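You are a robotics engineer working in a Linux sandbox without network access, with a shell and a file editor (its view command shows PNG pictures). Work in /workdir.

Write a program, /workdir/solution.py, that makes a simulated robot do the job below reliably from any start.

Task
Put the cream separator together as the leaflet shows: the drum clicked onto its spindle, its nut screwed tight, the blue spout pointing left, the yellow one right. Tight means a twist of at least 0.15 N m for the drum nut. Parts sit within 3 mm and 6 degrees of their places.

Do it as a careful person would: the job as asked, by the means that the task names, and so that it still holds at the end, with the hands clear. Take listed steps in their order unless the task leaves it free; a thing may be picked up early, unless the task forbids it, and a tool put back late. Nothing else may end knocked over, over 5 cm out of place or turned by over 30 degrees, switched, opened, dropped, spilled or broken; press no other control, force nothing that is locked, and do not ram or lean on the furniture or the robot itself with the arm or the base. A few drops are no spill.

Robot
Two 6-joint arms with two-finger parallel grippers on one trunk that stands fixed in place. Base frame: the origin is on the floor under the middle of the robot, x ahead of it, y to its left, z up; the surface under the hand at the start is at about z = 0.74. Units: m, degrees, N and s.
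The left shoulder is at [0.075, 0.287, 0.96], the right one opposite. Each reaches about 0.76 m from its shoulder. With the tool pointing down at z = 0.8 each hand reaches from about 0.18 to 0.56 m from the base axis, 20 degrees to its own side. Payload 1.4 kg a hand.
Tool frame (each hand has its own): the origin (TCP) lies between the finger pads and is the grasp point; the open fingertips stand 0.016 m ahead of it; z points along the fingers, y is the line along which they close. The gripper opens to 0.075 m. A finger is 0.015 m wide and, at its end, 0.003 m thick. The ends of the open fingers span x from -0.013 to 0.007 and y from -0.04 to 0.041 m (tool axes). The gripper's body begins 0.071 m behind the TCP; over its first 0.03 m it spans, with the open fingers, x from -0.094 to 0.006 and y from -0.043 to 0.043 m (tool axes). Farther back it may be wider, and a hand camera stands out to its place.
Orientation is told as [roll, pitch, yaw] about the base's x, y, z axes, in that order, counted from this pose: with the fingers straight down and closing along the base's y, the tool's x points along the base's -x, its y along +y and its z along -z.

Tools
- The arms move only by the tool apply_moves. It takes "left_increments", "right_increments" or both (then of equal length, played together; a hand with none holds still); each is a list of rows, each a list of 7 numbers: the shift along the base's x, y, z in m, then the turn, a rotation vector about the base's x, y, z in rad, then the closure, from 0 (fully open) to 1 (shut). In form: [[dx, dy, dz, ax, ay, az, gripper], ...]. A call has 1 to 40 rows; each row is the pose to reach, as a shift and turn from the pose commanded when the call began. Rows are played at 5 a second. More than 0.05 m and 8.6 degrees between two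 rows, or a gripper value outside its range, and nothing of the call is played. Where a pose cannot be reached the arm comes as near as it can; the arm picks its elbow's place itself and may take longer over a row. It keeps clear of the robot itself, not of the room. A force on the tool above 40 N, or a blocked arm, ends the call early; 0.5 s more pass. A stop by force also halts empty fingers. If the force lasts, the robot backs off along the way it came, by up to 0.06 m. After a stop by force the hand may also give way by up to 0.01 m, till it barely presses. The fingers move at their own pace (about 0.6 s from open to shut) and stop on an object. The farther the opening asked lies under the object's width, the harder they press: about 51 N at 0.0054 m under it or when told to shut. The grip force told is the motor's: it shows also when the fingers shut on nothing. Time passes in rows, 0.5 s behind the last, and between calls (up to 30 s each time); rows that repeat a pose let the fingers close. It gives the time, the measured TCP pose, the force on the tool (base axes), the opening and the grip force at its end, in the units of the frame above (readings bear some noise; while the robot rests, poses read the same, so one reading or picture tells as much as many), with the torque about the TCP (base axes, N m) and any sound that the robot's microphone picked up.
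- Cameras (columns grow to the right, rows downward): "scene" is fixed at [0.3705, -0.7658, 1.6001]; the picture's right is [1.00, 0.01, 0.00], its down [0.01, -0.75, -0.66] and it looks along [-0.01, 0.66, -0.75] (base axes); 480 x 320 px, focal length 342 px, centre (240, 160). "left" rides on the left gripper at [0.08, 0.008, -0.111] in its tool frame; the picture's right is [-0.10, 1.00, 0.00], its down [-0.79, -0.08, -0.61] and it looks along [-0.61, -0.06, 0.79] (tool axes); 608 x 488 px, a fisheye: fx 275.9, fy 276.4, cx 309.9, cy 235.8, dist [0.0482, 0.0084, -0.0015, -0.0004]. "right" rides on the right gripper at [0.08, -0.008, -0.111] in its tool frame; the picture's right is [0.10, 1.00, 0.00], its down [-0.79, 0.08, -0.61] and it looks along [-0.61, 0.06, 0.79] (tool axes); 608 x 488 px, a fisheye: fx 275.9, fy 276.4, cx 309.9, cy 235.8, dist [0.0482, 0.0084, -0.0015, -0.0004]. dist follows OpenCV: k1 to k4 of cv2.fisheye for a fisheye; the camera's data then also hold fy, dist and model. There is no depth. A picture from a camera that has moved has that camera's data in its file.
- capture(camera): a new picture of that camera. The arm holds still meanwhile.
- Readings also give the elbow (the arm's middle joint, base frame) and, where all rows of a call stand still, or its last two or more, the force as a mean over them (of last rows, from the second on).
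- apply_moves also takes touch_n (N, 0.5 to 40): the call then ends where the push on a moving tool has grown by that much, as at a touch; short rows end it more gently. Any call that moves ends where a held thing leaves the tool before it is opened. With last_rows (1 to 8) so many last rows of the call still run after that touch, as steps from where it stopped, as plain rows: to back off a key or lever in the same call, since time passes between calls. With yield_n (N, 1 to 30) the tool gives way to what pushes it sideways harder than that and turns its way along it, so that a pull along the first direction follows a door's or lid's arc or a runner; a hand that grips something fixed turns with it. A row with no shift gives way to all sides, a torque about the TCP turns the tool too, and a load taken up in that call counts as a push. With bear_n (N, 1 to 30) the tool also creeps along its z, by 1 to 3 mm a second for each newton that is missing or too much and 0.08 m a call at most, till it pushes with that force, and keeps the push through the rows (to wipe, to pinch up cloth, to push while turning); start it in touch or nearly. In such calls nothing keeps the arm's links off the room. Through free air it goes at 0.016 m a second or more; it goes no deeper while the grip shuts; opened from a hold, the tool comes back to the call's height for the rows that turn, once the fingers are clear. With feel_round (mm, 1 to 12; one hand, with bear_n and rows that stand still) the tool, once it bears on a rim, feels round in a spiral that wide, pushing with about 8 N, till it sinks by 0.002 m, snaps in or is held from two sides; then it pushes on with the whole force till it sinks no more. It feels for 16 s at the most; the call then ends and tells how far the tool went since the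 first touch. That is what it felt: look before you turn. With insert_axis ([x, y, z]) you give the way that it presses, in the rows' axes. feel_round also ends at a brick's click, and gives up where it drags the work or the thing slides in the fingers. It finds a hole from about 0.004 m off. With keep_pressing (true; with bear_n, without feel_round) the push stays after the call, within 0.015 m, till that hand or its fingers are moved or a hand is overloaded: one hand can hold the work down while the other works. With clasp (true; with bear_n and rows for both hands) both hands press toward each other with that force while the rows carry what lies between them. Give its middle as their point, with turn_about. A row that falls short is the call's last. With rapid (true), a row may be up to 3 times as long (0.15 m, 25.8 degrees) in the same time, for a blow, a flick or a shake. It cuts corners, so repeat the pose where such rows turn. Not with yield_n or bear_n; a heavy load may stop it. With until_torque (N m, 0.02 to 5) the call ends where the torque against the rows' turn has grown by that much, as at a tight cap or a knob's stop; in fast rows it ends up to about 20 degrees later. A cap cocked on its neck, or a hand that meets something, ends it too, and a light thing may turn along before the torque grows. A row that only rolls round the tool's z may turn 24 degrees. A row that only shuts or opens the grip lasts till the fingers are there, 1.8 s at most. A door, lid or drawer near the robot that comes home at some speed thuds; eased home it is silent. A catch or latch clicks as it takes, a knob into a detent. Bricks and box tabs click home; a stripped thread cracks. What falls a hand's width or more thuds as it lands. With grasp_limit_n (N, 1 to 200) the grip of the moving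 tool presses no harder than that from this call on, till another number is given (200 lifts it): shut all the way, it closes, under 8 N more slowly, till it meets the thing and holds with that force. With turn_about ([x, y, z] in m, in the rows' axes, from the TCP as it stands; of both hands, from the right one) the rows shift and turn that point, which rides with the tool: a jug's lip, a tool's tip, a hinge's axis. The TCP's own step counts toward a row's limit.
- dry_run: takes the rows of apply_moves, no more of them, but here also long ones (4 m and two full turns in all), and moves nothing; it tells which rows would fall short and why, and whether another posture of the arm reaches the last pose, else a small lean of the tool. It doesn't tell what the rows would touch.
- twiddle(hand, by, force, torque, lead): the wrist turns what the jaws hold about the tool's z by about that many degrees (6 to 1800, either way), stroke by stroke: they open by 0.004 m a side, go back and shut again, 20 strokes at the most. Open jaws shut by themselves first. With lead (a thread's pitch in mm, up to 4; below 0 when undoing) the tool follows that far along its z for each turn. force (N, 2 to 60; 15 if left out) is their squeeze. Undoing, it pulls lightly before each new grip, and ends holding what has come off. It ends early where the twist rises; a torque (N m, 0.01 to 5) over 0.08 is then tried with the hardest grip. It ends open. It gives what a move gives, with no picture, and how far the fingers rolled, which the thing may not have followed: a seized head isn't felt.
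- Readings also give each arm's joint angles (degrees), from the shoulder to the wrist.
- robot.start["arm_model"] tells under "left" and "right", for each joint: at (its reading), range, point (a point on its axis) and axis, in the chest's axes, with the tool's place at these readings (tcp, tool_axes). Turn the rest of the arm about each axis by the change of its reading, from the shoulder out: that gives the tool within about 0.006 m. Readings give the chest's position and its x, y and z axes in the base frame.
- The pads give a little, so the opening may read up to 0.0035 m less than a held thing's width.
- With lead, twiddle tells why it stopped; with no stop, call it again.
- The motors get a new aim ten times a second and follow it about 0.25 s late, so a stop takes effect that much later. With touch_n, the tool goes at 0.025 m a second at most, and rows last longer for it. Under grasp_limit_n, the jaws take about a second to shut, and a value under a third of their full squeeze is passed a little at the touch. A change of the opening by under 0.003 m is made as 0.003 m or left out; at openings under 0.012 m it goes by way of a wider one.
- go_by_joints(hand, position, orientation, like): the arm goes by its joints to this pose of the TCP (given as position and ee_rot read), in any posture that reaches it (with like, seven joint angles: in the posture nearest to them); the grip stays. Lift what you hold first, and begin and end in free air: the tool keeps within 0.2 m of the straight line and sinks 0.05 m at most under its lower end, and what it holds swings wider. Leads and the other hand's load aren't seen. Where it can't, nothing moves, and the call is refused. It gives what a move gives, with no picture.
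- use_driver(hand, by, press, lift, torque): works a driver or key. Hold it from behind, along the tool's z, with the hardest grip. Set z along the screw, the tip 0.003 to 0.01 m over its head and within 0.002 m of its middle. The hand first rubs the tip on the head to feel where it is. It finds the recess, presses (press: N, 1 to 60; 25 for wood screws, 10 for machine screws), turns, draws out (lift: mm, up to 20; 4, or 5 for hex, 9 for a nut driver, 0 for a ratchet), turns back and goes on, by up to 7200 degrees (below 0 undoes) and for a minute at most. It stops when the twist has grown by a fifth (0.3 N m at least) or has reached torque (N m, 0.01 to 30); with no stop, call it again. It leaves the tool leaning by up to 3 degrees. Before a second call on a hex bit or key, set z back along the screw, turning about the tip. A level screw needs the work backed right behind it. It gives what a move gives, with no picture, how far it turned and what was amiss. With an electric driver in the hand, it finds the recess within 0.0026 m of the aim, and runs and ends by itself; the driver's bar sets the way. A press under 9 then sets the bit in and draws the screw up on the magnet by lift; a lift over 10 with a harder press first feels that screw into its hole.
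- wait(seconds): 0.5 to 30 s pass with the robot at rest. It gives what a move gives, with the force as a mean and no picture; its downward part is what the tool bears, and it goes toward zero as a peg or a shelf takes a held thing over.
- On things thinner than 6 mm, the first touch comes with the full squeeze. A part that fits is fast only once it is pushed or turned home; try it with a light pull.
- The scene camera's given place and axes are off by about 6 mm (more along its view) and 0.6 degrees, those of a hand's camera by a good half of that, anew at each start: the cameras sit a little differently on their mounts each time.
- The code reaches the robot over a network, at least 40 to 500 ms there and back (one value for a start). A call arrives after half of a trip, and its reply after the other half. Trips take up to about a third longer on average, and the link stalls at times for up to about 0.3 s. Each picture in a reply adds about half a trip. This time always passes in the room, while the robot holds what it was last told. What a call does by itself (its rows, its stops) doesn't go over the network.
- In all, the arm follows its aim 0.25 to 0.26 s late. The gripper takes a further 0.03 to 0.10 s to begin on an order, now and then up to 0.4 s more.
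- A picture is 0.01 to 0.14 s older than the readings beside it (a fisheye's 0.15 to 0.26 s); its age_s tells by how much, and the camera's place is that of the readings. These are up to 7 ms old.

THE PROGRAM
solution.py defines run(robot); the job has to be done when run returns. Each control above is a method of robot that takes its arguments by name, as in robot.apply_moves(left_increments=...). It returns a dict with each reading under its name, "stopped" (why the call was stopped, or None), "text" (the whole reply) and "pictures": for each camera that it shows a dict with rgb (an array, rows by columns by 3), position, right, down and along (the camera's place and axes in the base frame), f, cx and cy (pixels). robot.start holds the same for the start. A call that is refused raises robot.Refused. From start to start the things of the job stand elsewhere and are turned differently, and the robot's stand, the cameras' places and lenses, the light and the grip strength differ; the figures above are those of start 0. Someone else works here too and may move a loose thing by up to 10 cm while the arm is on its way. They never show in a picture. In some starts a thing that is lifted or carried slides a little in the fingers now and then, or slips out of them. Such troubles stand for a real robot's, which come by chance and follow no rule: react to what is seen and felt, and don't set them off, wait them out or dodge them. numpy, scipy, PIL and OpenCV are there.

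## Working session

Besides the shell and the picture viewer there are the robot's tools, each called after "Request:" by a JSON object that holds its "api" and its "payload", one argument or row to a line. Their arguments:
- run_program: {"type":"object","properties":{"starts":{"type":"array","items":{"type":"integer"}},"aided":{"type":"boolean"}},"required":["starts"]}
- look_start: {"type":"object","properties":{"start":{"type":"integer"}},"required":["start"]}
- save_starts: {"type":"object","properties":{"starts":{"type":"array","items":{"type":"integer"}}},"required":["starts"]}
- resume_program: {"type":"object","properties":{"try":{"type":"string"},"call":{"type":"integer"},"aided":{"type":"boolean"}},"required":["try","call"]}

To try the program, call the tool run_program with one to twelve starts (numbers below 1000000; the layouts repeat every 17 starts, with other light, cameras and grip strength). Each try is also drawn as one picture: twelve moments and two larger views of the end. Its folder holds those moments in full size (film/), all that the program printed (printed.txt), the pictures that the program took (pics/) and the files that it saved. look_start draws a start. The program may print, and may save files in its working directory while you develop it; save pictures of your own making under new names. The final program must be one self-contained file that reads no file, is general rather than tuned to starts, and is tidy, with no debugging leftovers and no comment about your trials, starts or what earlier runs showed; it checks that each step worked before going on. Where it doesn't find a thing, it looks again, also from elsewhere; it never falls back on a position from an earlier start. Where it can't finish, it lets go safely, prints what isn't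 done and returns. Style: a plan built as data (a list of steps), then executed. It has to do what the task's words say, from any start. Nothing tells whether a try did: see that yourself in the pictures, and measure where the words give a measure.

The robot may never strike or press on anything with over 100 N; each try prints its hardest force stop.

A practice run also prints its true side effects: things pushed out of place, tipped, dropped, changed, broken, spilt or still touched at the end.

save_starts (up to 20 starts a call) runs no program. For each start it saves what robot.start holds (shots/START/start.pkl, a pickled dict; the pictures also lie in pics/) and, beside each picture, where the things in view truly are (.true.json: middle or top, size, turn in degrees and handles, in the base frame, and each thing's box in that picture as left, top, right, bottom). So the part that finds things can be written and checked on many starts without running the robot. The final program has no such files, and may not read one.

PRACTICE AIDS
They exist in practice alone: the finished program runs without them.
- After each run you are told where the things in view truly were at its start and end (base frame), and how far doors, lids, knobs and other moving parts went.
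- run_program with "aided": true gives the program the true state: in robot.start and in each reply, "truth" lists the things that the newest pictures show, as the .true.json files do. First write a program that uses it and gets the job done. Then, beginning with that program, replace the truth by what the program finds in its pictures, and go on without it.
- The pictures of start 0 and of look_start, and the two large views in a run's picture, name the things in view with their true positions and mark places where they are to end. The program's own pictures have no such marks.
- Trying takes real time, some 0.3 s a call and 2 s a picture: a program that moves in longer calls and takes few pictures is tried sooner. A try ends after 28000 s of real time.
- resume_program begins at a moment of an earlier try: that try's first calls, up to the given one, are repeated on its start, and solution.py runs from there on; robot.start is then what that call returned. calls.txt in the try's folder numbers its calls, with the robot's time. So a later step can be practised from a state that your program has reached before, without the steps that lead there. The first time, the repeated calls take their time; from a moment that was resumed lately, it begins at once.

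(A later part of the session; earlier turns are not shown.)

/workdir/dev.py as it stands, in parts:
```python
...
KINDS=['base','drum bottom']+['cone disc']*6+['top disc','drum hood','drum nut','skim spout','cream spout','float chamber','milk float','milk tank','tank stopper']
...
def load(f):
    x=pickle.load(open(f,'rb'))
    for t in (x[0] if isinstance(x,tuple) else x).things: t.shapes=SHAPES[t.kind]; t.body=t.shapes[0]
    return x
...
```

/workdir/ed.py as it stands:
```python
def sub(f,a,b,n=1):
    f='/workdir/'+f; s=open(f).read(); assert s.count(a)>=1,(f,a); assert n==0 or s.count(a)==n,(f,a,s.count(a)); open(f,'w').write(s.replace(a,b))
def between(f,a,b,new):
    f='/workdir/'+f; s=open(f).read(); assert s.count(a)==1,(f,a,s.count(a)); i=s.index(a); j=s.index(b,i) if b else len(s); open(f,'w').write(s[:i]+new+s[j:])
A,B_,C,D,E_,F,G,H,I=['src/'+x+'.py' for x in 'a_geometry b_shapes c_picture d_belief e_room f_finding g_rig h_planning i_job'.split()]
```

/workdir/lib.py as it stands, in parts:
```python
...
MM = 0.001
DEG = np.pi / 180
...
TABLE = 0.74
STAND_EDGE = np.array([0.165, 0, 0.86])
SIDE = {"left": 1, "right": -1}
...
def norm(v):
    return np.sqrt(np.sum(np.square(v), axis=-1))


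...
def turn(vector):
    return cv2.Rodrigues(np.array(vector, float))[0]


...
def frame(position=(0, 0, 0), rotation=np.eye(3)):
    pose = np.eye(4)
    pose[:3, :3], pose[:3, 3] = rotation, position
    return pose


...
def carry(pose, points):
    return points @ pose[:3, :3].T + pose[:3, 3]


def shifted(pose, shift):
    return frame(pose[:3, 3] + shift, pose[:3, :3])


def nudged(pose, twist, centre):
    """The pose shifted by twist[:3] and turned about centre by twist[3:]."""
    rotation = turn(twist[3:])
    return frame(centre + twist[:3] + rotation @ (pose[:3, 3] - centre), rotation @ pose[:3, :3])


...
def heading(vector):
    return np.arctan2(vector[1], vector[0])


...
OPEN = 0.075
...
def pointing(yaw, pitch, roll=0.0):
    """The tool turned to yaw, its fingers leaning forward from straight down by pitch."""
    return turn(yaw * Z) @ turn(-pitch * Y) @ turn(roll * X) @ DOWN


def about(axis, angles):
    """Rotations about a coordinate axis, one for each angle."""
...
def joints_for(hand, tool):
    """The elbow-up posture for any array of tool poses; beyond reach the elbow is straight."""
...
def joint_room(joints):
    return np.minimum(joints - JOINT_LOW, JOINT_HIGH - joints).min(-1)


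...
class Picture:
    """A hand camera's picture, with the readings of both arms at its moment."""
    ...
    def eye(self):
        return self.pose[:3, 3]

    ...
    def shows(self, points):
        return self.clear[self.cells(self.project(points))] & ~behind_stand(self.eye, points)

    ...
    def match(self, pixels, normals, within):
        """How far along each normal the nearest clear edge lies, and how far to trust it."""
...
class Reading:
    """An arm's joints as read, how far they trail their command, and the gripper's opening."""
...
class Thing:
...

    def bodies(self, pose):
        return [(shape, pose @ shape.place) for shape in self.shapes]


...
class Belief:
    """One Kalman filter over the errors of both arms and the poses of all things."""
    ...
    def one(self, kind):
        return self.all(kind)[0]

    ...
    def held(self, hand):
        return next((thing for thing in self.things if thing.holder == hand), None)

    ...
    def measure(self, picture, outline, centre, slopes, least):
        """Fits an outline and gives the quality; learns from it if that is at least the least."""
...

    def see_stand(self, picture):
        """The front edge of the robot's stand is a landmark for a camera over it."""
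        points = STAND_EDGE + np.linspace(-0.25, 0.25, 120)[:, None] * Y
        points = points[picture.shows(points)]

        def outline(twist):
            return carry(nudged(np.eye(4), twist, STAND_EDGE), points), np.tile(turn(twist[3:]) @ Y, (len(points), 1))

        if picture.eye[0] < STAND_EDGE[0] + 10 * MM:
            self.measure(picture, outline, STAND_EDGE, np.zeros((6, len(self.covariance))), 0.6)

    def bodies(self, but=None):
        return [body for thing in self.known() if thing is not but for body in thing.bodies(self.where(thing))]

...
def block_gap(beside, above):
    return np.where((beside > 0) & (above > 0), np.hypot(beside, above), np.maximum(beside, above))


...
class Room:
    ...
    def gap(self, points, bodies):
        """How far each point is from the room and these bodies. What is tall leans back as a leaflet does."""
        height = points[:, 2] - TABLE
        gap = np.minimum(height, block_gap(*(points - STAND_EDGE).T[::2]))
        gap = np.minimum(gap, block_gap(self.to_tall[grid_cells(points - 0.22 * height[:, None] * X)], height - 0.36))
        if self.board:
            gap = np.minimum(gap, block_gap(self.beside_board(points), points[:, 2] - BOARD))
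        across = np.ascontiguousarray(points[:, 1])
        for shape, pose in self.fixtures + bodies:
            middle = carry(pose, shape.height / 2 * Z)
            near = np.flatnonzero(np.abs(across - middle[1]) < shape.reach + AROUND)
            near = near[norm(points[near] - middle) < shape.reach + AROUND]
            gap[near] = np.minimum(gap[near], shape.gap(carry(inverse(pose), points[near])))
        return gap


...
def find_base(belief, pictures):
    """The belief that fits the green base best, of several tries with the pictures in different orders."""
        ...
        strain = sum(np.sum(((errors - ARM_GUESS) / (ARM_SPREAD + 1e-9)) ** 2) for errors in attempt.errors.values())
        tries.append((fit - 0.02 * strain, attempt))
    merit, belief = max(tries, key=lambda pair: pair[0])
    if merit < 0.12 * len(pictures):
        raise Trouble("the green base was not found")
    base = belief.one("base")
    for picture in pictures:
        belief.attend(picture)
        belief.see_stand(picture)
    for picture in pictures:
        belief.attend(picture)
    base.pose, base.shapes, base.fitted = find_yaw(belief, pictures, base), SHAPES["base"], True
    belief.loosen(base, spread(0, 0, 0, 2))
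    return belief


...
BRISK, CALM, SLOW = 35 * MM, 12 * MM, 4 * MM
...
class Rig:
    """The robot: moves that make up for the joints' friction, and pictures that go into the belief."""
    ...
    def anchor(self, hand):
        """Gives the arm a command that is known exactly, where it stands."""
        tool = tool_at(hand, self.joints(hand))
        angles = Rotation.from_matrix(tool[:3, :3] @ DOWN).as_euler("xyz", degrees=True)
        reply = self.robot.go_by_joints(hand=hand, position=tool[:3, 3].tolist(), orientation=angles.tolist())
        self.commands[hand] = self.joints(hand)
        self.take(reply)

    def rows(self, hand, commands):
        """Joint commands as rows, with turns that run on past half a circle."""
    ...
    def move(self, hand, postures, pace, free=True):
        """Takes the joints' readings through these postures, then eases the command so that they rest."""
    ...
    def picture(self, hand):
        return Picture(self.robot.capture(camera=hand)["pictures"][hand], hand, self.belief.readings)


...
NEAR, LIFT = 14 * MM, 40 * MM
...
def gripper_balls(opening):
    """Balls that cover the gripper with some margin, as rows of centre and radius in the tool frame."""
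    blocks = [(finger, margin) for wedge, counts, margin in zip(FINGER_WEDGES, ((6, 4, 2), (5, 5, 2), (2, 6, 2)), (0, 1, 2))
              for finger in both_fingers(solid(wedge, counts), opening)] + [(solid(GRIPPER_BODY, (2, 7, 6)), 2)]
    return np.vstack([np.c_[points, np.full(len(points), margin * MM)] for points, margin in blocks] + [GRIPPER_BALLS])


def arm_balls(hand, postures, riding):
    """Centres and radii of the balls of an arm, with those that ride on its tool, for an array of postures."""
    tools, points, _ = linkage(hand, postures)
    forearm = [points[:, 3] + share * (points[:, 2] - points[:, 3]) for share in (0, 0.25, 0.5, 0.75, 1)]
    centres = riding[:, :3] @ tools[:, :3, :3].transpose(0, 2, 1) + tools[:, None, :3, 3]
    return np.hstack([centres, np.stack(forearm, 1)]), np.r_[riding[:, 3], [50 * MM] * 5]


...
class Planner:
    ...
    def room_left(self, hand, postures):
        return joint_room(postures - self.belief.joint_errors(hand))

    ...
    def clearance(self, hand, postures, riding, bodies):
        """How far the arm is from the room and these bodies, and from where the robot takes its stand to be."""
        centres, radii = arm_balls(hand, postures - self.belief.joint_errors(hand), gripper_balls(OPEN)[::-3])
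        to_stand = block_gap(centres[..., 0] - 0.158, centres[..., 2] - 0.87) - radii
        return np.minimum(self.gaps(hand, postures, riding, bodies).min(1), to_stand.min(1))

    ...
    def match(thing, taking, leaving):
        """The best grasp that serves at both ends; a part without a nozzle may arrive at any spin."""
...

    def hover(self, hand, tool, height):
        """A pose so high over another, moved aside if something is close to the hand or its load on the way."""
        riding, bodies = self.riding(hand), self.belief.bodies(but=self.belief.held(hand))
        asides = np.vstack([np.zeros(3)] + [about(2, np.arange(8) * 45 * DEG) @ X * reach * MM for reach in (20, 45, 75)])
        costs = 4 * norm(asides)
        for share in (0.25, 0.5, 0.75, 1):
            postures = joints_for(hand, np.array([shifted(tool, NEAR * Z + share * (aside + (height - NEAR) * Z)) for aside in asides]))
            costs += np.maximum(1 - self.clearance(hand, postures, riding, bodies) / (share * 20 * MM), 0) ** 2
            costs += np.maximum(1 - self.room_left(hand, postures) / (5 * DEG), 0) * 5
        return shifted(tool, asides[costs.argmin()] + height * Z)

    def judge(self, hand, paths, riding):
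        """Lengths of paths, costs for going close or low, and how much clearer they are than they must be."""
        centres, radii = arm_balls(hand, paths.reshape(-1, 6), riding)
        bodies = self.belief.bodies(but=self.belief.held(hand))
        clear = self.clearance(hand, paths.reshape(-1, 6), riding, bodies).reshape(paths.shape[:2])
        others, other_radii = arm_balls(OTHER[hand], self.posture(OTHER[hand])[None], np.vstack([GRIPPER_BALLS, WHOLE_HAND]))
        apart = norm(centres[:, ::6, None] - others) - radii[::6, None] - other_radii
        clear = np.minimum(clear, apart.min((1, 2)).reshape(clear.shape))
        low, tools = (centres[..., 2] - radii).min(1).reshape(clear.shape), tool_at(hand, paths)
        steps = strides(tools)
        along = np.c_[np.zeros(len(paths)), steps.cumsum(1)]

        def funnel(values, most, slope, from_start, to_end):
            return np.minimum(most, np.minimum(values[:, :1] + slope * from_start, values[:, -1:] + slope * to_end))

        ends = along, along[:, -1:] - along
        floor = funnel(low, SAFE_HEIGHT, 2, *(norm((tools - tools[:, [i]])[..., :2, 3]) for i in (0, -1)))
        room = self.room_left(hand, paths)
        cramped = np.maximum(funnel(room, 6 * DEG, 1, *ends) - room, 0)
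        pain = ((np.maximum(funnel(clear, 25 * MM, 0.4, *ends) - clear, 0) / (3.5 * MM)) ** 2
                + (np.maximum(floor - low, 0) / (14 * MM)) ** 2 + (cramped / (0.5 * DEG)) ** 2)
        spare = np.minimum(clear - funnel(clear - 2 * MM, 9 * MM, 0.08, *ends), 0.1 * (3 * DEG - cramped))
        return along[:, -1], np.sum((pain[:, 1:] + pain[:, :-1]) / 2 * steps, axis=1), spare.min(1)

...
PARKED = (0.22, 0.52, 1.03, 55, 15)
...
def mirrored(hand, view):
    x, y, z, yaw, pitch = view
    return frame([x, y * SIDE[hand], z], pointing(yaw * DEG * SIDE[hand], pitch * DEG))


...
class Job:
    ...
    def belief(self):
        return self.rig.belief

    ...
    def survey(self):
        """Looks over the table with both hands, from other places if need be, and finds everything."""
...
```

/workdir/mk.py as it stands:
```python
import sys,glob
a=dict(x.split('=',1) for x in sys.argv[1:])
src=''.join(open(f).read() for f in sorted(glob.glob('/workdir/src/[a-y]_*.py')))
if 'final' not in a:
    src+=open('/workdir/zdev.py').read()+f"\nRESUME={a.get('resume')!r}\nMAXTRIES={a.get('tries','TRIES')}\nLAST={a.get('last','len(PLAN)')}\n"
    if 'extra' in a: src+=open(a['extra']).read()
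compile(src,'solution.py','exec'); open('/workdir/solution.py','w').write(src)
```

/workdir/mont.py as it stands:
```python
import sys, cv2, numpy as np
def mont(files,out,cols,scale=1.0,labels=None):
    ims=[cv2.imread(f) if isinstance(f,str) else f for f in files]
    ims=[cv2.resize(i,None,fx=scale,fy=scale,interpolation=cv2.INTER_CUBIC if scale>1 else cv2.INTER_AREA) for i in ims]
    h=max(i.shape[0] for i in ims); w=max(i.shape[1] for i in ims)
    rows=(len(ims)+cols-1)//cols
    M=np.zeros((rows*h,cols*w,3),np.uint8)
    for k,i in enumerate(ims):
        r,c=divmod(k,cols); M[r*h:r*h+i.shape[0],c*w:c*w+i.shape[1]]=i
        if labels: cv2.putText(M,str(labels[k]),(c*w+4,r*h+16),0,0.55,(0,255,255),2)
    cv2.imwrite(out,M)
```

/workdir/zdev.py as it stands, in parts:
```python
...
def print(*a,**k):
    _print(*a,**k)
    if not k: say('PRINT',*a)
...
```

View /workdir/v/a.png

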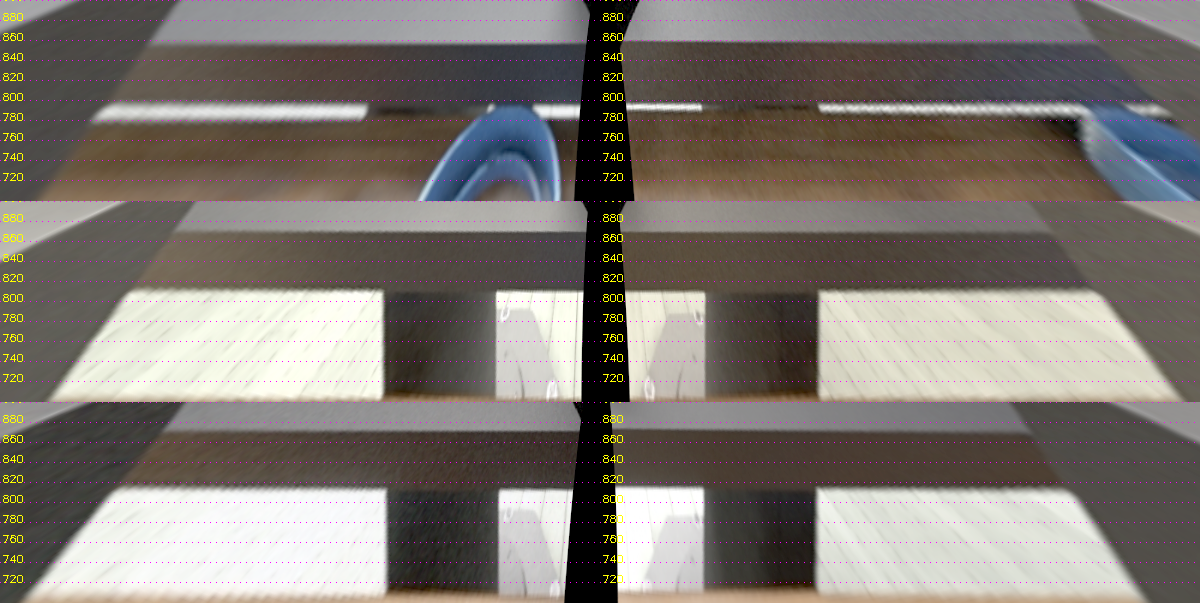

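```bash
cd /workdir; python3 - <<'E'
from ed import *
sub(A,'STAND_EDGE = np.array([0.165, 0, 0.86])','STAND_EDGE = np.array([0.162, 0, 0.86])\nSTAND_THICKNESS = 0.06')
between(D,'    def see_stand(self','    def bodies(','''    def see_stand(self, picture):
        """The two front edges of the robot's stand are a landmark for a camera ahead of it."""
        line = STAND_EDGE + np.linspace(-0.25, 0.25, 80)[:, None] * Y
        points = np.vstack([line, line - STAND_THICKNESS * Z])
        points = points[picture.shows(points)]

        def outline(twist):
            return carry(nudged(np.eye(4), twist, STAND_EDGE), points), np.tile(turn(twist[3:]) @ Y, (len(points), 1))

        if picture.eye[0] > STAND_EDGE[0] + 0.1 and len(points) > len(line):
            self.measure(picture, outline, STAND_EDGE, np.zeros((6, len(self.covariance))), 0.55)

''')
sub(I,'        belief.see_stand(picture)\n','')
sub(E_,'''        gap = np.minimum(height, block_gap(*(points - STAND_EDGE).T[::2]))
''','''        ahead, _, over = (points - STAND_EDGE).T
        gap = np.minimum(height, block_gap(ahead, np.maximum(over, -STAND_THICKNESS - over)))
''')
between(H,'    def hover(self','    def judge(','''    def hover(self, hand, tool, height):
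        """A pose about so high over another, moved aside if something is close to the hand or its load on the way."""
        riding, bodies = self.riding(hand), self.belief.bodies(but=self.belief.held(hand))
        asides = np.vstack([np.zeros(3)] + [about(2, np.arange(8) * 45 * DEG) @ X * reach * MM for reach in (20, 45, 75)])
        asides = np.vstack([asides, asides + (LIFT - height) * Z]) if height > LIFT else asides
        costs = 4 * norm(asides)
        for share in (0.25, 0.5, 0.75, 1):
            postures = joints_for(hand, np.array([shifted(tool, NEAR * Z + share * (aside + (height - NEAR) * Z)) for aside in asides]))
            costs += np.maximum(1 - self.clearance(hand, postures, riding, bodies) / (share * 20 * MM), 0) ** 2
            costs += np.maximum(1 - self.room_left(hand, postures) / (4 * DEG), 0) * 20
        return shifted(tool, asides[costs.argmin()] + height * Z)

''')
E
cat > t32.py <<'E'
from dev import *
f0=lib.fit_outline
def f(p,o,c,cov):
    s=f0(p,o,c,cov)
    if c is STAND_EDGE and s: L.append(f'q{s.quality:.2f}/s{s.surprise:.1f}/{s.count}')
    return s
lib.fit_outline=f
for s in map(int,sys.argv[1:]):
    d=('040' if s<9 else '039')+f'_start{s}'; L=[]
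    S=pickle.load(open(f'runs/{d}/survey.pkl','rb'))
    P=[Picture(x,h,{k:Reading(**v) for k,v in r.items()}) for x,h,r in S]
    B=find_base(Belief(KINDS),P); b=B.one('base').pose; print(s,b[:3,3]*1000,round(heading(b[:,0])/DEG,1),*L)
E
export OMP_NUM_THREADS=1 OPENBLAS_NUM_THREADS=1; (python3 t32.py 0 2 4 6 8 10 12 14 16 > o1.txt 2>&1 &  python3 t32.py 1 3 5 7 9 11 13 15 > o2.txt 2>&1; wait); cat o1.txt o2.txt
```

```text
0 [403.18  81.28 739.98] 0.0 q0.85/s1.2/130 q0.86/s1.4/137
2 [352.28  32.78 739.98] -0.0 q0.82/s1.9/128 q0.87/s1.4/155
4 [402.53  30.16 739.98] 0.0 q0.86/s1.4/152 q0.87/s1.2/148
6 [402.95  30.9  739.99] -0.0 q0.88/s1.7/134 q0.85/s1.1/131
8 [502.77 -20.79 739.97] 0.0 q0.85/s1.3/149 q0.78/s1.4/141
10 [352.45  27.72 739.98] 0.0 q0.86/s1.5/131 q0.85/s2.1/139
12 [352.58  78.05 739.97] 0.0 q0.87/s1.3/153 q0.83/s1.7/129
14 [352.79  26.53 739.99] -0.0 q0.89/s1.5/157 q0.89/s0.9/152
16 [402.54 131.64 739.98] -0.0 q0.84/s1.4/138 q0.88/s1.6/140
1 [452.81  82.41 739.99] -0.0 q0.87/s0.9/144 q0.87/s0.9/155
3 [402.8   32.29 739.97] 0.0 q0.86/s1.9/156 q0.86/s1.4/153
5 [402.9  -20.25 740.  ] -0.0 q0.87/s0.7/153 q0.86/s0.9/150
7 [353.06  80.09 740.  ] 0.0 q0.87/s1.7/155 q0.86/s0.9/134
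9 [352.68 -24.02 740.  ] -0.0 q0.84/s2.9/135 q0.86/s1.6/145
11 [353.05 -18.37 739.99] -0.0 q0.88/s1.3/142 q0.89/s1.0/152
13 [403.17 131.59 739.98] 0.0 q0.85/s1.3/151 q0.88/s1.3/154
15 [402.82  28.03 739.98] -0.0 q0.86/s1.4/159 q0.87/s1.2/146
```

```bash
cd /workdir; sed -i 's/np.array(\[0.162, 0, 0.86\])/np.array([0.164, 0, 0.86])/' src/a_geometry.py; python3 mk.py last=1 tries=3
```

```text
(no output)
```

Request:
{"api": "run_program", "payload": {
  "starts": [0,3,10],
  "aided": true
}}

```text
start 0: the program ran to its end; ended at 216 s after 81 calls; force stops 0; side effects: none; picture: runs/041_start0/film.png
truly, at the start (base frame, m): cone disc middle [0.255, -0.142, 0.771], turned -91.0 degrees; cone disc middle [0.253, -0.23, 0.771], turned -91.0 degrees; cone disc middle [0.252, -0.318, 0.771], turned -91.0 degrees; cone disc middle [0.343, -0.144, 0.771], turned -91.0 degrees; cone disc middle [0.341, -0.232, 0.771], turned -91.0 degrees; cone disc middle [0.34, -0.32, 0.771], turned -91.0 degrees; top disc middle [0.431, -0.145, 0.777], turned -91.0 degrees; drum hood middle [0.281, 0.127, 0.769], turned 82.0 degrees; skim spout middle [0.282, 0.287, 0.765], turned 91.0 degrees; cream spout middle [0.423, 0.311, 0.765], turned 93.0 degrees; float chamber middle [0.503, 0.524, 0.758], turned 24.0 degrees; milk float middle [0.524, 0.069, 0.748], turned -125.0 degrees; milk tank middle [0.603, 0.228, 0.79], turned -100.0 degrees; tank stopper middle [0.428, -0.321, 0.813], turned -91.0 degrees; drum bottom middle [0.3, -0.002, 0.762], turned -9.0 degrees; drum nut middle [0.512, -0.134, 0.746], turned -156.0 degrees
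truly, at the end (base frame, m): cone disc middle [0.255, -0.142, 0.771], turned -91.0 degrees; cone disc middle [0.253, -0.23, 0.771], turned -91.0 degrees; cone disc middle [0.252, -0.318, 0.771], turned -91.0 degrees; cone disc middle [0.343, -0.144, 0.771], turned -91.0 degrees; cone disc middle [0.341, -0.232, 0.771], turned -91.0 degrees; cone disc middle [0.34, -0.32, 0.771], turned -91.0 degrees; top disc middle [0.431, -0.145, 0.777], turned -91.0 degrees; drum hood middle [0.281, 0.127, 0.769], turned 82.0 degrees; skim spout middle [0.282, 0.287, 0.765], turned 91.0 degrees; cream spout middle [0.423, 0.311, 0.765], turned 93.0 degrees; float chamber middle [0.503, 0.524, 0.758], turned 24.0 degrees; milk float middle [0.524, 0.069, 0.748], turned -125.0 degrees; milk tank middle [0.603, 0.228, 0.79], turned -100.0 degrees; tank stopper middle [0.428, -0.321, 0.813], turned -91.0 degrees; drum bottom middle [0.405, 0.08, 0.873], turned -93.0 degrees; drum nut middle [0.512, -0.134, 0.746], turned -156.0 degrees

start 3: the program ran to its end; ended at 245 s after 102 calls; force stops 0; side effects: none; picture: runs/041_start3/film.png
truly, at the start (base frame, m): cone disc middle [0.287, -0.182, 0.771], turned -90.0 degrees; cone disc middle [0.287, -0.27, 0.771], turned -90.0 degrees; cone disc middle [0.287, -0.358, 0.771], turned -90.0 degrees; cone disc middle [0.375, -0.182, 0.771], turned -90.0 degrees; cone disc middle [0.375, -0.27, 0.771], turned -90.0 degrees; cone disc middle [0.375, -0.358, 0.771], turned -90.0 degrees; top disc middle [0.463, -0.182, 0.777], turned -90.0 degrees; drum hood middle [0.626, 0.1, 0.769], turned 57.0 degrees; skim spout middle [0.269, 0.261, 0.765], turned 85.0 degrees; cream spout middle [0.455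, 0.169, 0.765], turned -83.0 degrees; float chamber middle [0.321, 0.521, 0.758], turned -83.0 degrees; milk float middle [0.272, 0.07, 0.748], turned -168.0 degrees; milk tank middle [0.586, 0.412, 0.79], turned 75.0 degrees; tank stopper middle [0.463, -0.358, 0.813], turned -90.0 degrees; drum bottom middle [0.467, -0.1, 0.762], turned -57.0 degrees; drum nut middle [0.551, -0.268, 0.746], turned -148.0 degrees
truly, at the end (base frame, m): cone disc middle [0.287, -0.182, 0.771], turned -90.0 degrees; cone disc middle [0.287, -0.27, 0.771], turned -90.0 degrees; cone disc middle [0.287, -0.358, 0.771], turned -90.0 degrees; cone disc middle [0.375, -0.182, 0.771], turned -90.0 degrees; cone disc middle [0.375, -0.27, 0.771], turned -90.0 degrees; cone disc middle [0.375, -0.358, 0.771], turned -90.0 degrees; top disc middle [0.463, -0.182, 0.777], turned -90.0 degrees; drum hood middle [0.626, 0.1, 0.769], turned 57.0 degrees; skim spout middle [0.269, 0.261, 0.765], turned 85.0 degrees; cream spout middle [0.455, 0.169, 0.765], turned -83.0 degrees; float chamber middle [0.321, 0.521, 0.758], turned -83.0 degrees; milk float middle [0.272, 0.07, 0.748], turned -168.0 degrees; milk tank middle [0.586, 0.412, 0.79], turned 75.0 degrees; tank stopper middle [0.463, -0.358, 0.813], turned -90.0 degrees; drum bottom middle [0.405, 0.03, 0.873], turned -64.0 degrees; drum nut middle [0.551, -0.268, 0.746], turned -148.0 degrees

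start 10: the program ran to its end; ended at 148 s after 56 calls; force stops 0; side effects: none; picture: runs/041_start10/film.png
truly, at the start (base frame, m): cone disc middle [0.197, -0.203, 0.771], turned -84.0 degrees; cone disc middle [0.206, -0.291, 0.771], turned -84.0 degrees; cone disc middle [0.215, -0.378, 0.771], turned -84.0 degrees; cone disc middle [0.285, -0.194, 0.771], turned -84.0 degrees; cone disc middle [0.293, -0.282, 0.771], turned -84.0 degrees; cone disc middle [0.302, -0.369, 0.771], turned -84.0 degrees; top disc middle [0.372, -0.185, 0.777], turned -84.0 degrees; drum hood middle [0.246, 0.12, 0.769], turned 123.0 degrees; skim spout middle [0.249, 0.314, 0.765], turned 96.0 degrees; cream spout middle [0.428, 0.271, 0.765], turned 71.0 degrees; float chamber middle [0.289, 0.505, 0.758], turned 92.0 degrees; milk float middle [0.558, 0.021, 0.748], turned 4.0 degrees; milk tank middle [0.648, 0.28, 0.79], turned 58.0 degrees; tank stopper middle [0.39, -0.36, 0.813], turned -84.0 degrees; drum bottom middle [0.241, 0.003, 0.762], turned 105.0 degrees; drum nut middle [0.544, -0.043, 0.746], turned -175.0 degrees
truly, at the end (base frame, m): cone disc middle [0.197, -0.203, 0.771], turned -84.0 degrees; cone disc middle [0.206, -0.291, 0.771], turned -84.0 degrees; cone disc middle [0.215, -0.378, 0.771], turned -84.0 degrees; cone disc middle [0.285, -0.194, 0.771], turned -84.0 degrees; cone disc middle [0.293, -0.282, 0.771], turned -84.0 degrees; cone disc middle [0.302, -0.369, 0.771], turned -84.0 degrees; top disc middle [0.372, -0.185, 0.777], turned -84.0 degrees; drum hood middle [0.246, 0.12, 0.769], turned 123.0 degrees; skim spout middle [0.249, 0.314, 0.765], turned 96.0 degrees; cream spout middle [0.428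, 0.271, 0.765], turned 71.0 degrees; float chamber middle [0.289, 0.505, 0.758], turned 92.0 degrees; milk float middle [0.558, 0.021, 0.748], turned 4.0 degrees; milk tank middle [0.648, 0.28, 0.79], turned 58.0 degrees; tank stopper middle [0.39, -0.36, 0.813], turned -84.0 degrees; drum bottom middle [0.241, 0.003, 0.762], turned 105.0 degrees; drum nut middle [0.544, -0.043, 0.746], turned -175.0 degrees
drum bottom: the left arm finds no clear way
drum bottom: the left arm finds no clear way
drum bottom: the left arm finds no clear way
TROUBLE the drum bottom failed 3 times
```

```bash
cd /workdir; for s in 0 3 10; do echo == $s; cut -c1-230 runs/041_start$s/trace.txt; done
```

```text
== 0
[41 98] survey [404.7  81.  739.9] []
[41 98] CHECKPOINT 0 call 41
[41 98] TAKE drum bottom right cost3.1 w13.2 tilt90 h47 [305.5  -3.7 768.5] [35.5 52.3 87.4 47.9 64.2 40.9] 
[45 134] look r base.79 bott.63 | bott [-145.5  -79.1   39.5] tilt[52.8 -3.9] yaw162
[47 138] look r base.82 bott.61 | bott [-145.5  -79.1   39.5] tilt[52.7 -3.9] yaw166
[50 143]   grip 0->12.9 50.6N
[52 146] look r base.84 bott.65 | bott [-160.6  -91.    79.5] tilt[52.8 -3.4] yaw164
[54 155]   move 35.0 err [2.4 2.2 6.2] [  3.4   2.9 119.3] tilt[-1.1 -0.6] yaw90 F [ 1.3  0.4 -1.7]
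[55 155] look r base.76 bott.67 | bott [  2.8   1.6 118.7] tilt[-0.8 -0.7] yaw90
[56 158]   move 12.0 err [-1.1 -0.4 -4.8] [ -2.2  -0.9 101.6] tilt[0.9 0.6] yaw90 F [ 0.   0.9 -2.1]
[57 158] look r base.74 bott.68 | bott [ -2.   -1.1 102.4] tilt[0.5 0.8] yaw90
[58 160]   move 4.0 err [-0.   0.4  0.6] [  0.8   1.1 107.7] tilt[-1.6 -0.3] yaw90 F [-0.7 -0.9 -2.2]
[59 162]   move 4.0 err [-0.6  0.1 -1.7] [  0.7   0.7 104.1] tilt[-0.3  0.5] yaw90 F [-1.1 -0.6 -1. ]
[60 164]   move 4.0 err [ 0.9 -0.1  3.9] [ 0.2 -0.8 96.6] tilt[0.  0.6] yaw90 F [-1.2 -0.5 -1.3]
[61 172]   RUB [ 0.6 -1.2 94.2] tilt[-1.2  0. ] yaw90
[62 174]   move 12.0 err [ 0.3 -0.3  0.6] [ 0.5 -0.2 89.3] tilt[-0.3 -0.2] yaw90 F [-0.4 -0.5 -0.4]
[65 179] look r base.67 bott.46 | bott [ 1.4 -1.5 89.8] tilt[-1.2  0.8] yaw90
[65 179] TAKE drum bottom left cost0.3 w13.2 tilt10 h56 [402.8  81.5 885.3] [32.4 31.1 85.7 51.9 90.4  2.3] 
[71 197] look l base.78 bott.66 | bott [ 0.6  0.  89.9] tilt[-0.9  0.7] yaw90
[73 200] look l base.79 bott.63 | bott [ 0.4  0.1 90. ] tilt[-0.8  0.7] yaw90
[77 208]   grip 0->12.9 50.7N
[78 212] NOTE heard: snap
[78 212]   push 20 [-1.3 -1.8 88.6] tilt[-0.4  0.6] yaw89
[81 216] TRUTH [('drum bottom', [0.405, 0.08, 0.873], -93.0, 0, [0.829, 0.917])]
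[81 216] CHECKPOINT 1 call 81
== 3
[41 91] survey [404.9  32.1 740. ] []
[41 91] CHECKPOINT 0 call 41
[41 91] TAKE drum bottom right cost4.4 w13.2 tilt120 h52 [476.9 -94.8 765.4] [26.  57.5 67.8 47.3 90.6  4.4] STAGE
[45 129] look r base.81 bott.63 | bott [  25.1 -145.5   39.3] tilt[49.2 19.6] yaw-113
[47 132] look r base.77 bott.68 | bott [  25.1 -145.5   39.3] tilt[49.1 19.6] yaw-113
[49 136]   grip 0->13.0 60.4N
[51 139] look r base.79 bott.70 | bott [  26.6 -144.9   77.6] tilt[49.3 19.5] yaw-113
[54 145] look r base.79 bott.68 | bott [-167.5  -41.8   80.2] tilt[ 37.5 -36.5] yaw-157
[56 150]   move 4.0 err [-0.1 -0.4  3.9] [-169.4  -44.4   41.1] tilt[ 37.1 -36.9] yaw-157 F [-1.3 -0.4 -0.3]
[59 154] look r base.80 bott.72 | bott [-176.6  -54.6   39.4] tilt[ 42.3 -31.6] yaw-149
[59 154] TAKE drum bottom right cost2.2 w13.2 tilt80 h57 [274.2 -53.3 764.4] [31.  56.4 88.5 63.4 66.7 60.4] 
[63 161] look r base.88 bott.66 | bott [-176.7  -54.6   39.4] tilt[ 42.3 -31.5] yaw-149
[65 164] look r base.89 bott.59 | bott [-176.7  -54.7   39.4] tilt[ 42.3 -31.6] yaw-149
[69 171]   grip 0->13.0 60.1N
[71 174] look r base.88 bott.58 | bott [-177.9  -55.3   80.5] tilt[ 42.4 -31.4] yaw-149
[73 183]   move 35.0 err [1.2 3.  6.6] [  2.2   3.7 119.2] tilt[-0.7 -1.1] yaw15 F [-0.1 -0.5 -1. ]
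[74 183] look r base.73 bott.58 | bott [  2.3   2.3 119.6] tilt[-0.9 -1.6] yaw15
[75 185]   move 12.0 err [-0.9 -0.3 -2.6] [ -1.6  -0.7 103.8] tilt[0.4 0.4] yaw15 F [ 0.8  0.5 -3.5]
[76 185] look r base.71 bott.65 | bott [ -2.1  -1.1 103.9] tilt[0.3 0.4] yaw15
[77 187]   move 4.0 err [0.1 0.9 1.8] [  1.1   2.4 111.3] tilt[-1.  -0.8] yaw15 F [ 0.7  0.5 -2.5]
[78 189]   move 4.0 err [-0.1  0.7  1.2] [  2.1   3.1 113.1] tilt[-1.4 -1.1] yaw15 F [-0.3  0.  -3. ]
[79 190]   move 4.0 err [-1.   0.1 -1.1] [  1.    2.  111.1] tilt[-0.9 -0.7] yaw15 F [ 0.7  0.4 -1.6]
[80 192]   move 4.0 err [0.6 0.7 3.9] [-0.9 -0.1 96.8] tilt[0.3 0.4] yaw15 F [-0.8 -0.6 -1.1]
[81 201]   RUB [-1.3  1.2 94.5] tilt[0.3 0.4] yaw15
[82 202]   move 12.0 err [0.4 0.5 2.2] [ 0.2  0.5 90.5] tilt[-0.2  0. ] yaw15 F [ 0.  -0.2 -1.3]
[85 206] look r base.80 bott.61 | bott [-0.4 -0.2 90. ] tilt[-0.2 -0. ] yaw14
[85 206] TAKE drum bottom left cost0.3 w13.2 tilt10 h56 [402.1  33.4 885.7] [37.3 38.6 73.4 58.4 93.7 21. ] 
[91 223] look l base.83 bott.68 | bott [ 0.2  0.2 90. ] tilt[-0.3  0.1] yaw14
[93 226] look l base.82 bott.63 | bott [ 0.1  0.1 90.1] tilt[-0.3  0.2] yaw14
[97 233]   grip 0->12.7 59.9N
[98 237]   push 20 [ 0.2 -0.2 89.8] tilt[-0.3  0.1] yaw14
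[99 241] NOTE heard: snap
[99 241]   push 25 [-0.3 -0.8 88.6] tilt[-0.2  0.1] yaw14
[102 245] TRUTH [('drum bottom', [0.405, 0.03, 0.873], -64.0, 0, [0.829, 0.917])]
[102 245] CHECKPOINT 1 call 102
== 10
[41 98] survey [354.   27.6 739.9] []
[41 98] CHECKPOINT 0 call 41
[41 98] TAKE drum bottom left cost6.9 w56 tilt-100 h0 [211.1 -24.5 786.1] [ 65.   56.8  70.5  80.9  75.2 -92.9] STAGE
[43 130] DRY left hand would fall short: row 40 (row 40: the arm would meet the robot's body; short by 0.028 m and 2.0 degrees; no clear posture reaches the last pose from here; it does with the tool turned by [-5.0, 13.0, 6.0] de
[44 130] DRY left hand would fall short: row 40 (row 40: the arm would meet the robot's body; short by 0.025 m and 2.0 degrees; no clear posture reaches the last pose from here; it does with the tool turned by [-5.0, 13.0, 6.0] de
[45 130] DRY left hand would fall short: row 40 (row 40: the arm would meet the robot's body; short by 0.026 m and 2.0 degrees; no clear posture reaches the last pose from here; it does with the tool turned by [-5.0, 13.0, 6.0] de
[46 130] DRY left hand would fall short: row 40 (row 40: the arm would meet the robot's body; short by 0.018 m and 2.0 degrees; no clear posture reaches the last pose from here; it does with the tool turned by [-5.0, 13.0, 6.0] de
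[46 130] PRINT drum bottom: the left arm finds no clear way
[46 130] TAKE drum bottom left cost8.4 w56 tilt-100 h0 [211.1 -24.5 786.1] [ 65.   56.8  70.5  80.9  75.2 -92.9] STAGE
[48 137] DRY left hand would fall short: row 40 (row 40: the arm would meet the robot's body; short by 0.023 m and 1.0 degrees; no clear posture reaches the last pose from here; it does with the tool turned by [-5.0, 13.0, 6.0] de
[49 137] DRY left hand would fall short: row 40 (row 40: the arm would meet the robot's body; short by 0.033 m and 4.0 degrees; no clear posture reaches the last pose from here; it does with the tool turned by [-5.0, 13.0, 6.0] de
[50 137] DRY left hand would fall short: row 40 (row 40: the arm would meet the robot's body; short by 0.021 m and 2.0 degrees; no clear posture reaches the last pose from here; it does with the tool turned by [-5.0, 13.0, 6.0] de
[51 137] DRY left hand would fall short: row 40 (row 40: the arm would meet the robot's body; short by 0.029 m and 3.0 degrees; no clear posture reaches the last pose from here; it does with the tool turned by [-5.0, 13.0, 6.0] de
[51 137] PRINT drum bottom: the left arm finds no clear way
[51 137] TAKE drum bottom left cost9.9 w56 tilt-100 h0 [211.1 -24.5 786.1] [ 65.   56.8  70.5  80.9  75.2 -92.9] STAGE
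[53 145] DRY left hand would fall short: row 40 (row 40: the arm would meet the robot's body; short by 0.031 m and 2.0 degrees; no clear posture reaches the last pose from here; it does with the tool turned by [-5.0, 13.0, 6.0] de
[54 145] DRY left hand would fall short: row 40 (row 40: the arm would meet the robot's body; short by 0.027 m and 1.0 degrees; no clear posture reaches the last pose from here; it does with the tool turned by [-5.0, 13.0, 6.0] de
[55 145] DRY left hand would fall short: row 40 (row 40: the arm would meet the robot's body; short by 0.043 m and 3.0 degrees; no clear posture reaches the last pose from here; it does with the tool turned by [-5.0, 13.0, 6.0] de
[56 145] DRY left hand would fall short: row 40 (row 40: the arm would meet the robot's body; short by 0.027 m and 1.0 degrees; no clear posture reaches the last pose from here; it does with the tool turned by [-5.0, 13.0, 6.0] de
[56 145] PRINT drum bottom: the left arm finds no clear way
[56 145] PRINT TROUBLE the drum bottom failed 3 times
```

```bash
cd /workdir; cat > x9.py <<'E'

def run(robot):
    rig=Rig(robot,['base']); 
    for h in SIDE: rig.anchor(h)
    rig.move("right", [joints_for("right", mirrored("right", PARKED))], BRISK)
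    rig.move("left", [joints_for("left", frame([0.33,0.2,0.97],pointing(-20*DEG,10*DEG)))], BRISK)
    rng=np.random.default_rng(1); out=[]; h='left'
    while len(out)<700:
        R=pointing(rng.uniform(-180,180)*DEG,rng.uniform(-50,70)*DEG,rng.choice([0,0,1])*rng.uniform(-25,25)*DEG)
        y,z=rng.uniform(-0.15,0.5),rng.choice([rng.uniform(0.75,0.83),rng.uniform(0.75,1.05)])
        xs=np.arange(0.42,0.05,-0.002); T=np.array([frame([x,y,z],R) for x in xs]); Q=joints_for(h,T)
        c,r=arm_balls(h,Q,gripper_balls(OPEN)); g=(block_gap(c[...,0]-0.164,np.maximum(c[...,2]-0.86,0.8-c[...,2]))-r).min(1)
        g=np.minimum(g,(norm(c[...,:2]-[-0.04,0])-0.05-r).min(1))
        i=np.argmax(g<0.055)
        if not (g<0.055).any() or i==0 or i+45>len(xs): continue
        seg=slice(i,i+45)
        if joint_room(Q[seg]).min()<3*DEG or np.abs(np.diff(Q[seg],axis=0)).max()>5*DEG: continue
        up=joints_for(h,shifted(T[i],0.03*X+max(0.93-z,0)*0.5*Z))
        lead=np.vstack([np.linspace(rig.commands[h],up,9)[1:],(up+Q[i])/2])
        P=np.vstack([lead,Q[i:i+45][np.r_[0:30:2,30:45:3]]])
        rig.closure[h]=float(rng.choice([0,0.8]))
        try: t=robot.dry_run(left_increments=rig.rows(h,P).tolist())['text']
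        except robot.Refused as e: t='refused '+str(e)
        out.append((P,rig.closure[h],t))
    pickle.dump(out,open('probe.pkl','wb'))
E
python3 mk.py extra=x9.py
```

```text
(no output)
```

Request:
{"api": "run_program", "payload": {
  "starts": [10],
  "aided": true
}}

```text
start 10: the program ran to its end; ended at 171 s after 704 calls; force stops 0; side effects: none; picture: runs/042_start10/film.png
truly, at the start (base frame, m): cone disc middle [0.197, -0.203, 0.771], turned -84.0 degrees; cone disc middle [0.206, -0.291, 0.771], turned -84.0 degrees; cone disc middle [0.215, -0.378, 0.771], turned -84.0 degrees; cone disc middle [0.285, -0.194, 0.771], turned -84.0 degrees; cone disc middle [0.293, -0.282, 0.771], turned -84.0 degrees; cone disc middle [0.302, -0.369, 0.771], turned -84.0 degrees; top disc middle [0.372, -0.185, 0.777], turned -84.0 degrees; drum hood middle [0.246, 0.12, 0.769], turned 123.0 degrees; skim spout middle [0.249, 0.314, 0.765], turned 96.0 degrees; cream spout middle [0.428, 0.271, 0.765], turned 71.0 degrees; float chamber middle [0.289, 0.505, 0.758], turned 92.0 degrees; milk float middle [0.558, 0.021, 0.748], turned 4.0 degrees; milk tank middle [0.648, 0.28, 0.79], turned 58.0 degrees; tank stopper middle [0.39, -0.36, 0.813], turned -84.0 degrees; drum bottom middle [0.241, 0.003, 0.762], turned 105.0 degrees; drum nut middle [0.544, -0.043, 0.746], turned -175.0 degrees
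truly, at the end (base frame, m): cone disc middle [0.197, -0.203, 0.771], turned -84.0 degrees; cone disc middle [0.206, -0.291, 0.771], turned -84.0 degrees; cone disc middle [0.215, -0.378, 0.771], turned -84.0 degrees; cone disc middle [0.285, -0.194, 0.771], turned -84.0 degrees; cone disc middle [0.293, -0.282, 0.771], turned -84.0 degrees; cone disc middle [0.302, -0.369, 0.771], turned -84.0 degrees; top disc middle [0.372, -0.185, 0.777], turned -84.0 degrees; drum hood middle [0.246, 0.12, 0.769], turned 123.0 degrees; skim spout middle [0.249, 0.314, 0.765], turned 96.0 degrees; cream spout middle [0.428, 0.271, 0.765], turned 71.0 degrees; float chamber middle [0.289, 0.505, 0.758], turned 92.0 degrees; milk float middle [0.558, 0.021, 0.748], turned 4.0 degrees; milk tank middle [0.648, 0.28, 0.79], turned 58.0 degrees; tank stopper middle [0.39, -0.36, 0.813], turned -84.0 degrees; drum bottom middle [0.241, 0.003, 0.762], turned 105.0 degrees; drum nut middle [0.544, -0.043, 0.746], turned -175.0 degrees
```

```bash
cd /workdir; python3 - <<'E'
import pickle,glob
O=pickle.load(open(glob.glob('runs/042_*/probe.pkl')[0],'rb'))
for P,c,t in O[:7]: print(len(P),c,t[:520].replace('\n',' / '));print()
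E
```

```text
29 0.0 every row is in reach

29 0.0 left hand would fall short: row 27, 28, 29 (row 27: the arm would meet the robot's body; short by 0.006 m and 0.0 degrees; no clear posture reaches the last pose from here; it does with the tool turned by [-9.0, 29.0, 0.0] degrees about the base axes)

29 0.0 left hand would fall short: row 7, 8, 9, 24, 25, 26, 27, 28, 29 (row 7: joint 4 at its end (1 is at the shoulder); short by 0.028 m and 6.0 degrees; no clear posture reaches the last pose from here)

29 0.0 left hand would fall short: row 25, 26, 27, 28, 29 (row 25: the arm would meet the robot's body; short by 0.006 m and 0.0 degrees; no clear posture reaches the last pose from here)

29 0.0 every row is in reach

29 0.8 every row is in reach

29 0.8 left hand would fall short: row 26, 27, 28, 29 (row 26: the arm would meet the robot's body; short by 0.008 m and 0.0 degrees; no clear posture reaches the last pose from here; it does with the tool turned by [15.0, 26.0, 3.0] degrees about the base axes)
```

```bash
cd /workdir; cat > t33.py <<'E'
from dev import *
import re
O=pickle.load(open('runs/042_start10/probe.pkl','rb'))
D=[]
for P,c,t in O:
    if 'every row' in t: D.append((P,c,None)); continue
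    m=re.match(r'left hand would fall short: row ([\d, .a-z]+?) \(row (\d+): (.*?);',t)
    if not m: print(t[:200]); continue
    if 'body' in m[3] and int(m[2])>10: D.append((P,c,int(m[2])-1))
print(len(D),sum(d[2] is not None for d in D))
def slab(c): return block_gap(c[...,0]-0.164,np.maximum(c[...,2]-0.86,0.8-c[...,2]))
if __name__=='__main__':
  rows=[]
  for P,cl,k in D:
    c,r=arm_balls('left',P,gripper_balls(round(OPEN*(1-cl),3))); g=slab(c)-r; tr=norm(c[...,:2]-[-0.04,0])-0.05-r
    i=len(P)-1 if k is None else k-1
    j=g[i].argmin(); B=gripper_balls(round(OPEN*(1-cl),3))
    rows.append((k is not None,cl,g[i].min()*1000,g[min(i+1,len(P)-1)].min()*1000,tr[i].min()*1000,*(B[j]*1000 if j<len(B) else (999,0,0,j-len(B))),*(P[i]/DEG)))
  R=np.array(rows); np.set_printoptions(precision=0)
  print('never short: last gap pct',np.percentile(R[R[:,0]==0,2],[0,10,50,90,100]))
  S=R[R[:,0]==1]
  for name,m in dict(cam=S[:,5]==89,fing=(S[:,7]>-71.5)&(S[:,5]<50)&(S[:,8]<1.5),body=(S[:,8]==2),ball=(S[:,8]>40),arm=S[:,5]==999,mount=S[:,8]==18).items():
    for cl in (0,0.8):
        k=m&(S[:,1]==cl)
        if k.any(): print(name,cl,k.sum(),np.percentile(S[k,2],[0,10,50,90,100]))
  print(S[np.argsort(-S[:,2])[:25]])
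E
python3 t33.py
```

```text
670 401
never short: last gap pct [-30. -22.  12.  50. 142.]
cam 0 41 [-25. -23. -17.  -9.   0.]
cam 0.8 34 [-25. -23. -18.   0.   9.]
fing 0 94 [-18.  -2.   1.  20.  54.]
fing 0.8 71 [ -8.   6.  18.  43. 121.]
body 0 76 [-13.  -6.  -3.  -0.   5.]
body 0.8 72 [-10.   1.  14.  21.  26.]
ball 0 6 [-18. -18. -15.  -7.  -6.]
ball 0.8 7 [-24. -24. -19.  -1.   9.]
[[   1.    1.  121.  121.    4.   -6.   -8.   15.    0.   99.  -11.  121.   71.  122.  -88.]
 [   1.    1.   64.   62.  206.  -38.  -19.  -23.    1.   34.  -32.  149.   57.  105. -112.]
 [   1.    1.   62.   62.  216.   -6.  -10.   15.    0.   16.  -19.  138.   77.  114.   -9.]
 [   1.    0.   54.   54.  157.    6.   38.   15.    0.   10.  -37.  140.   70.   98.   49.]
 [   1.    0.   54.   54.  129.    6.   38.   15.    0.  -42.  -29.  137.   65.   92.   16.]
 [   1.    1.   53.   53.  130.   -6.   -8.   15.    0.  -69.  -24.  137.   73.   84.   45.]
 [   1.    1.   52.   52.  216.   -6.   -8.   15.    0.   23.  -18.  134.   73.   89.    5.]
 [   1.    0.   52.   52.  186.   -6.  -38.   15.    0.   40.  -16.  137.   75.  103.  -39.]
 [   1.    1.   48.   48.  135.    6.    8.   15.    0.  -29.  -36.  141.   69.   95.   40.]
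 [   1.    1.   47.   46.  191.   -6.  -10.   15.    0.   41.  -31.  143.   70.   98.  -81.]
 [   1.    1.   43.   42.  212.   -6.  -10.   15.    0.    9.  -29.  147.   64.  111.  -83.]
 [   1.    0.   40.   37.  155.  -11.   41.   10.    0.  -23.  -31.  148.   59.   80.  109.]
 [   1.    0.   40.   40.  212.   -6.  -38.   15.    0.    9.  -19.  142.   71.  106.  -50.]
 [   1.    0.   37.   37.  -27.   -6.   40.   15.    0.   96.    7.  119.   68.  108.  -67.]
 [   1.    0.   32.   27.  182.    6.  -45.  -12.    1.   -9.  -34.  155.   39.   80.  -25.]
 [   1.    0.   31.   31.  110.    6.  -40.   15.    0.  -49.  -32.  145.   67.   55.  -90.]
 [   1.    0.   31.   31.  224.   -6.  -40.   15.    0.  -12.   -1.  133.   75.  103.    2.]
 [   1.    1.   28.   24.  256.    6.  -10.   15.    0.  -12.   11.  137.   54.  111.  -93.]
 [   1.    1.   27.   22.  129.    6.  -15.  -12.    1.   62.    6.  127.   21.   81.  -19.]
 [   1.    1.   26.   21.  207.    6.  -15.  -12.    1.    3.  -31.  153.   47.   69.  -63.]
 [   1.    1.   26.   21.  180.    6.  -32.  -55.    2.   46.    9.  135.   39.   92.  -31.]
 [   1.    1.   26.   21.  196.  -48.   24.  -34.    1.  -34.  -10.  149.   35.  100.   61.]
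 [   1.    1.   26.   22.  182.   -6.  -10.   15.    0.   31.   10.  145.   18.   30.  -82.]
 [   1.    1.   24.   19.  187.    6.  -24.  -34.    1.   43.   -6.  142.   34.   87.  -19.]
 [   1.    1.   24.   21.  250.    6.  -46.  -71.    2.   12.   22.  139.   44.   98.  -54.]]
```

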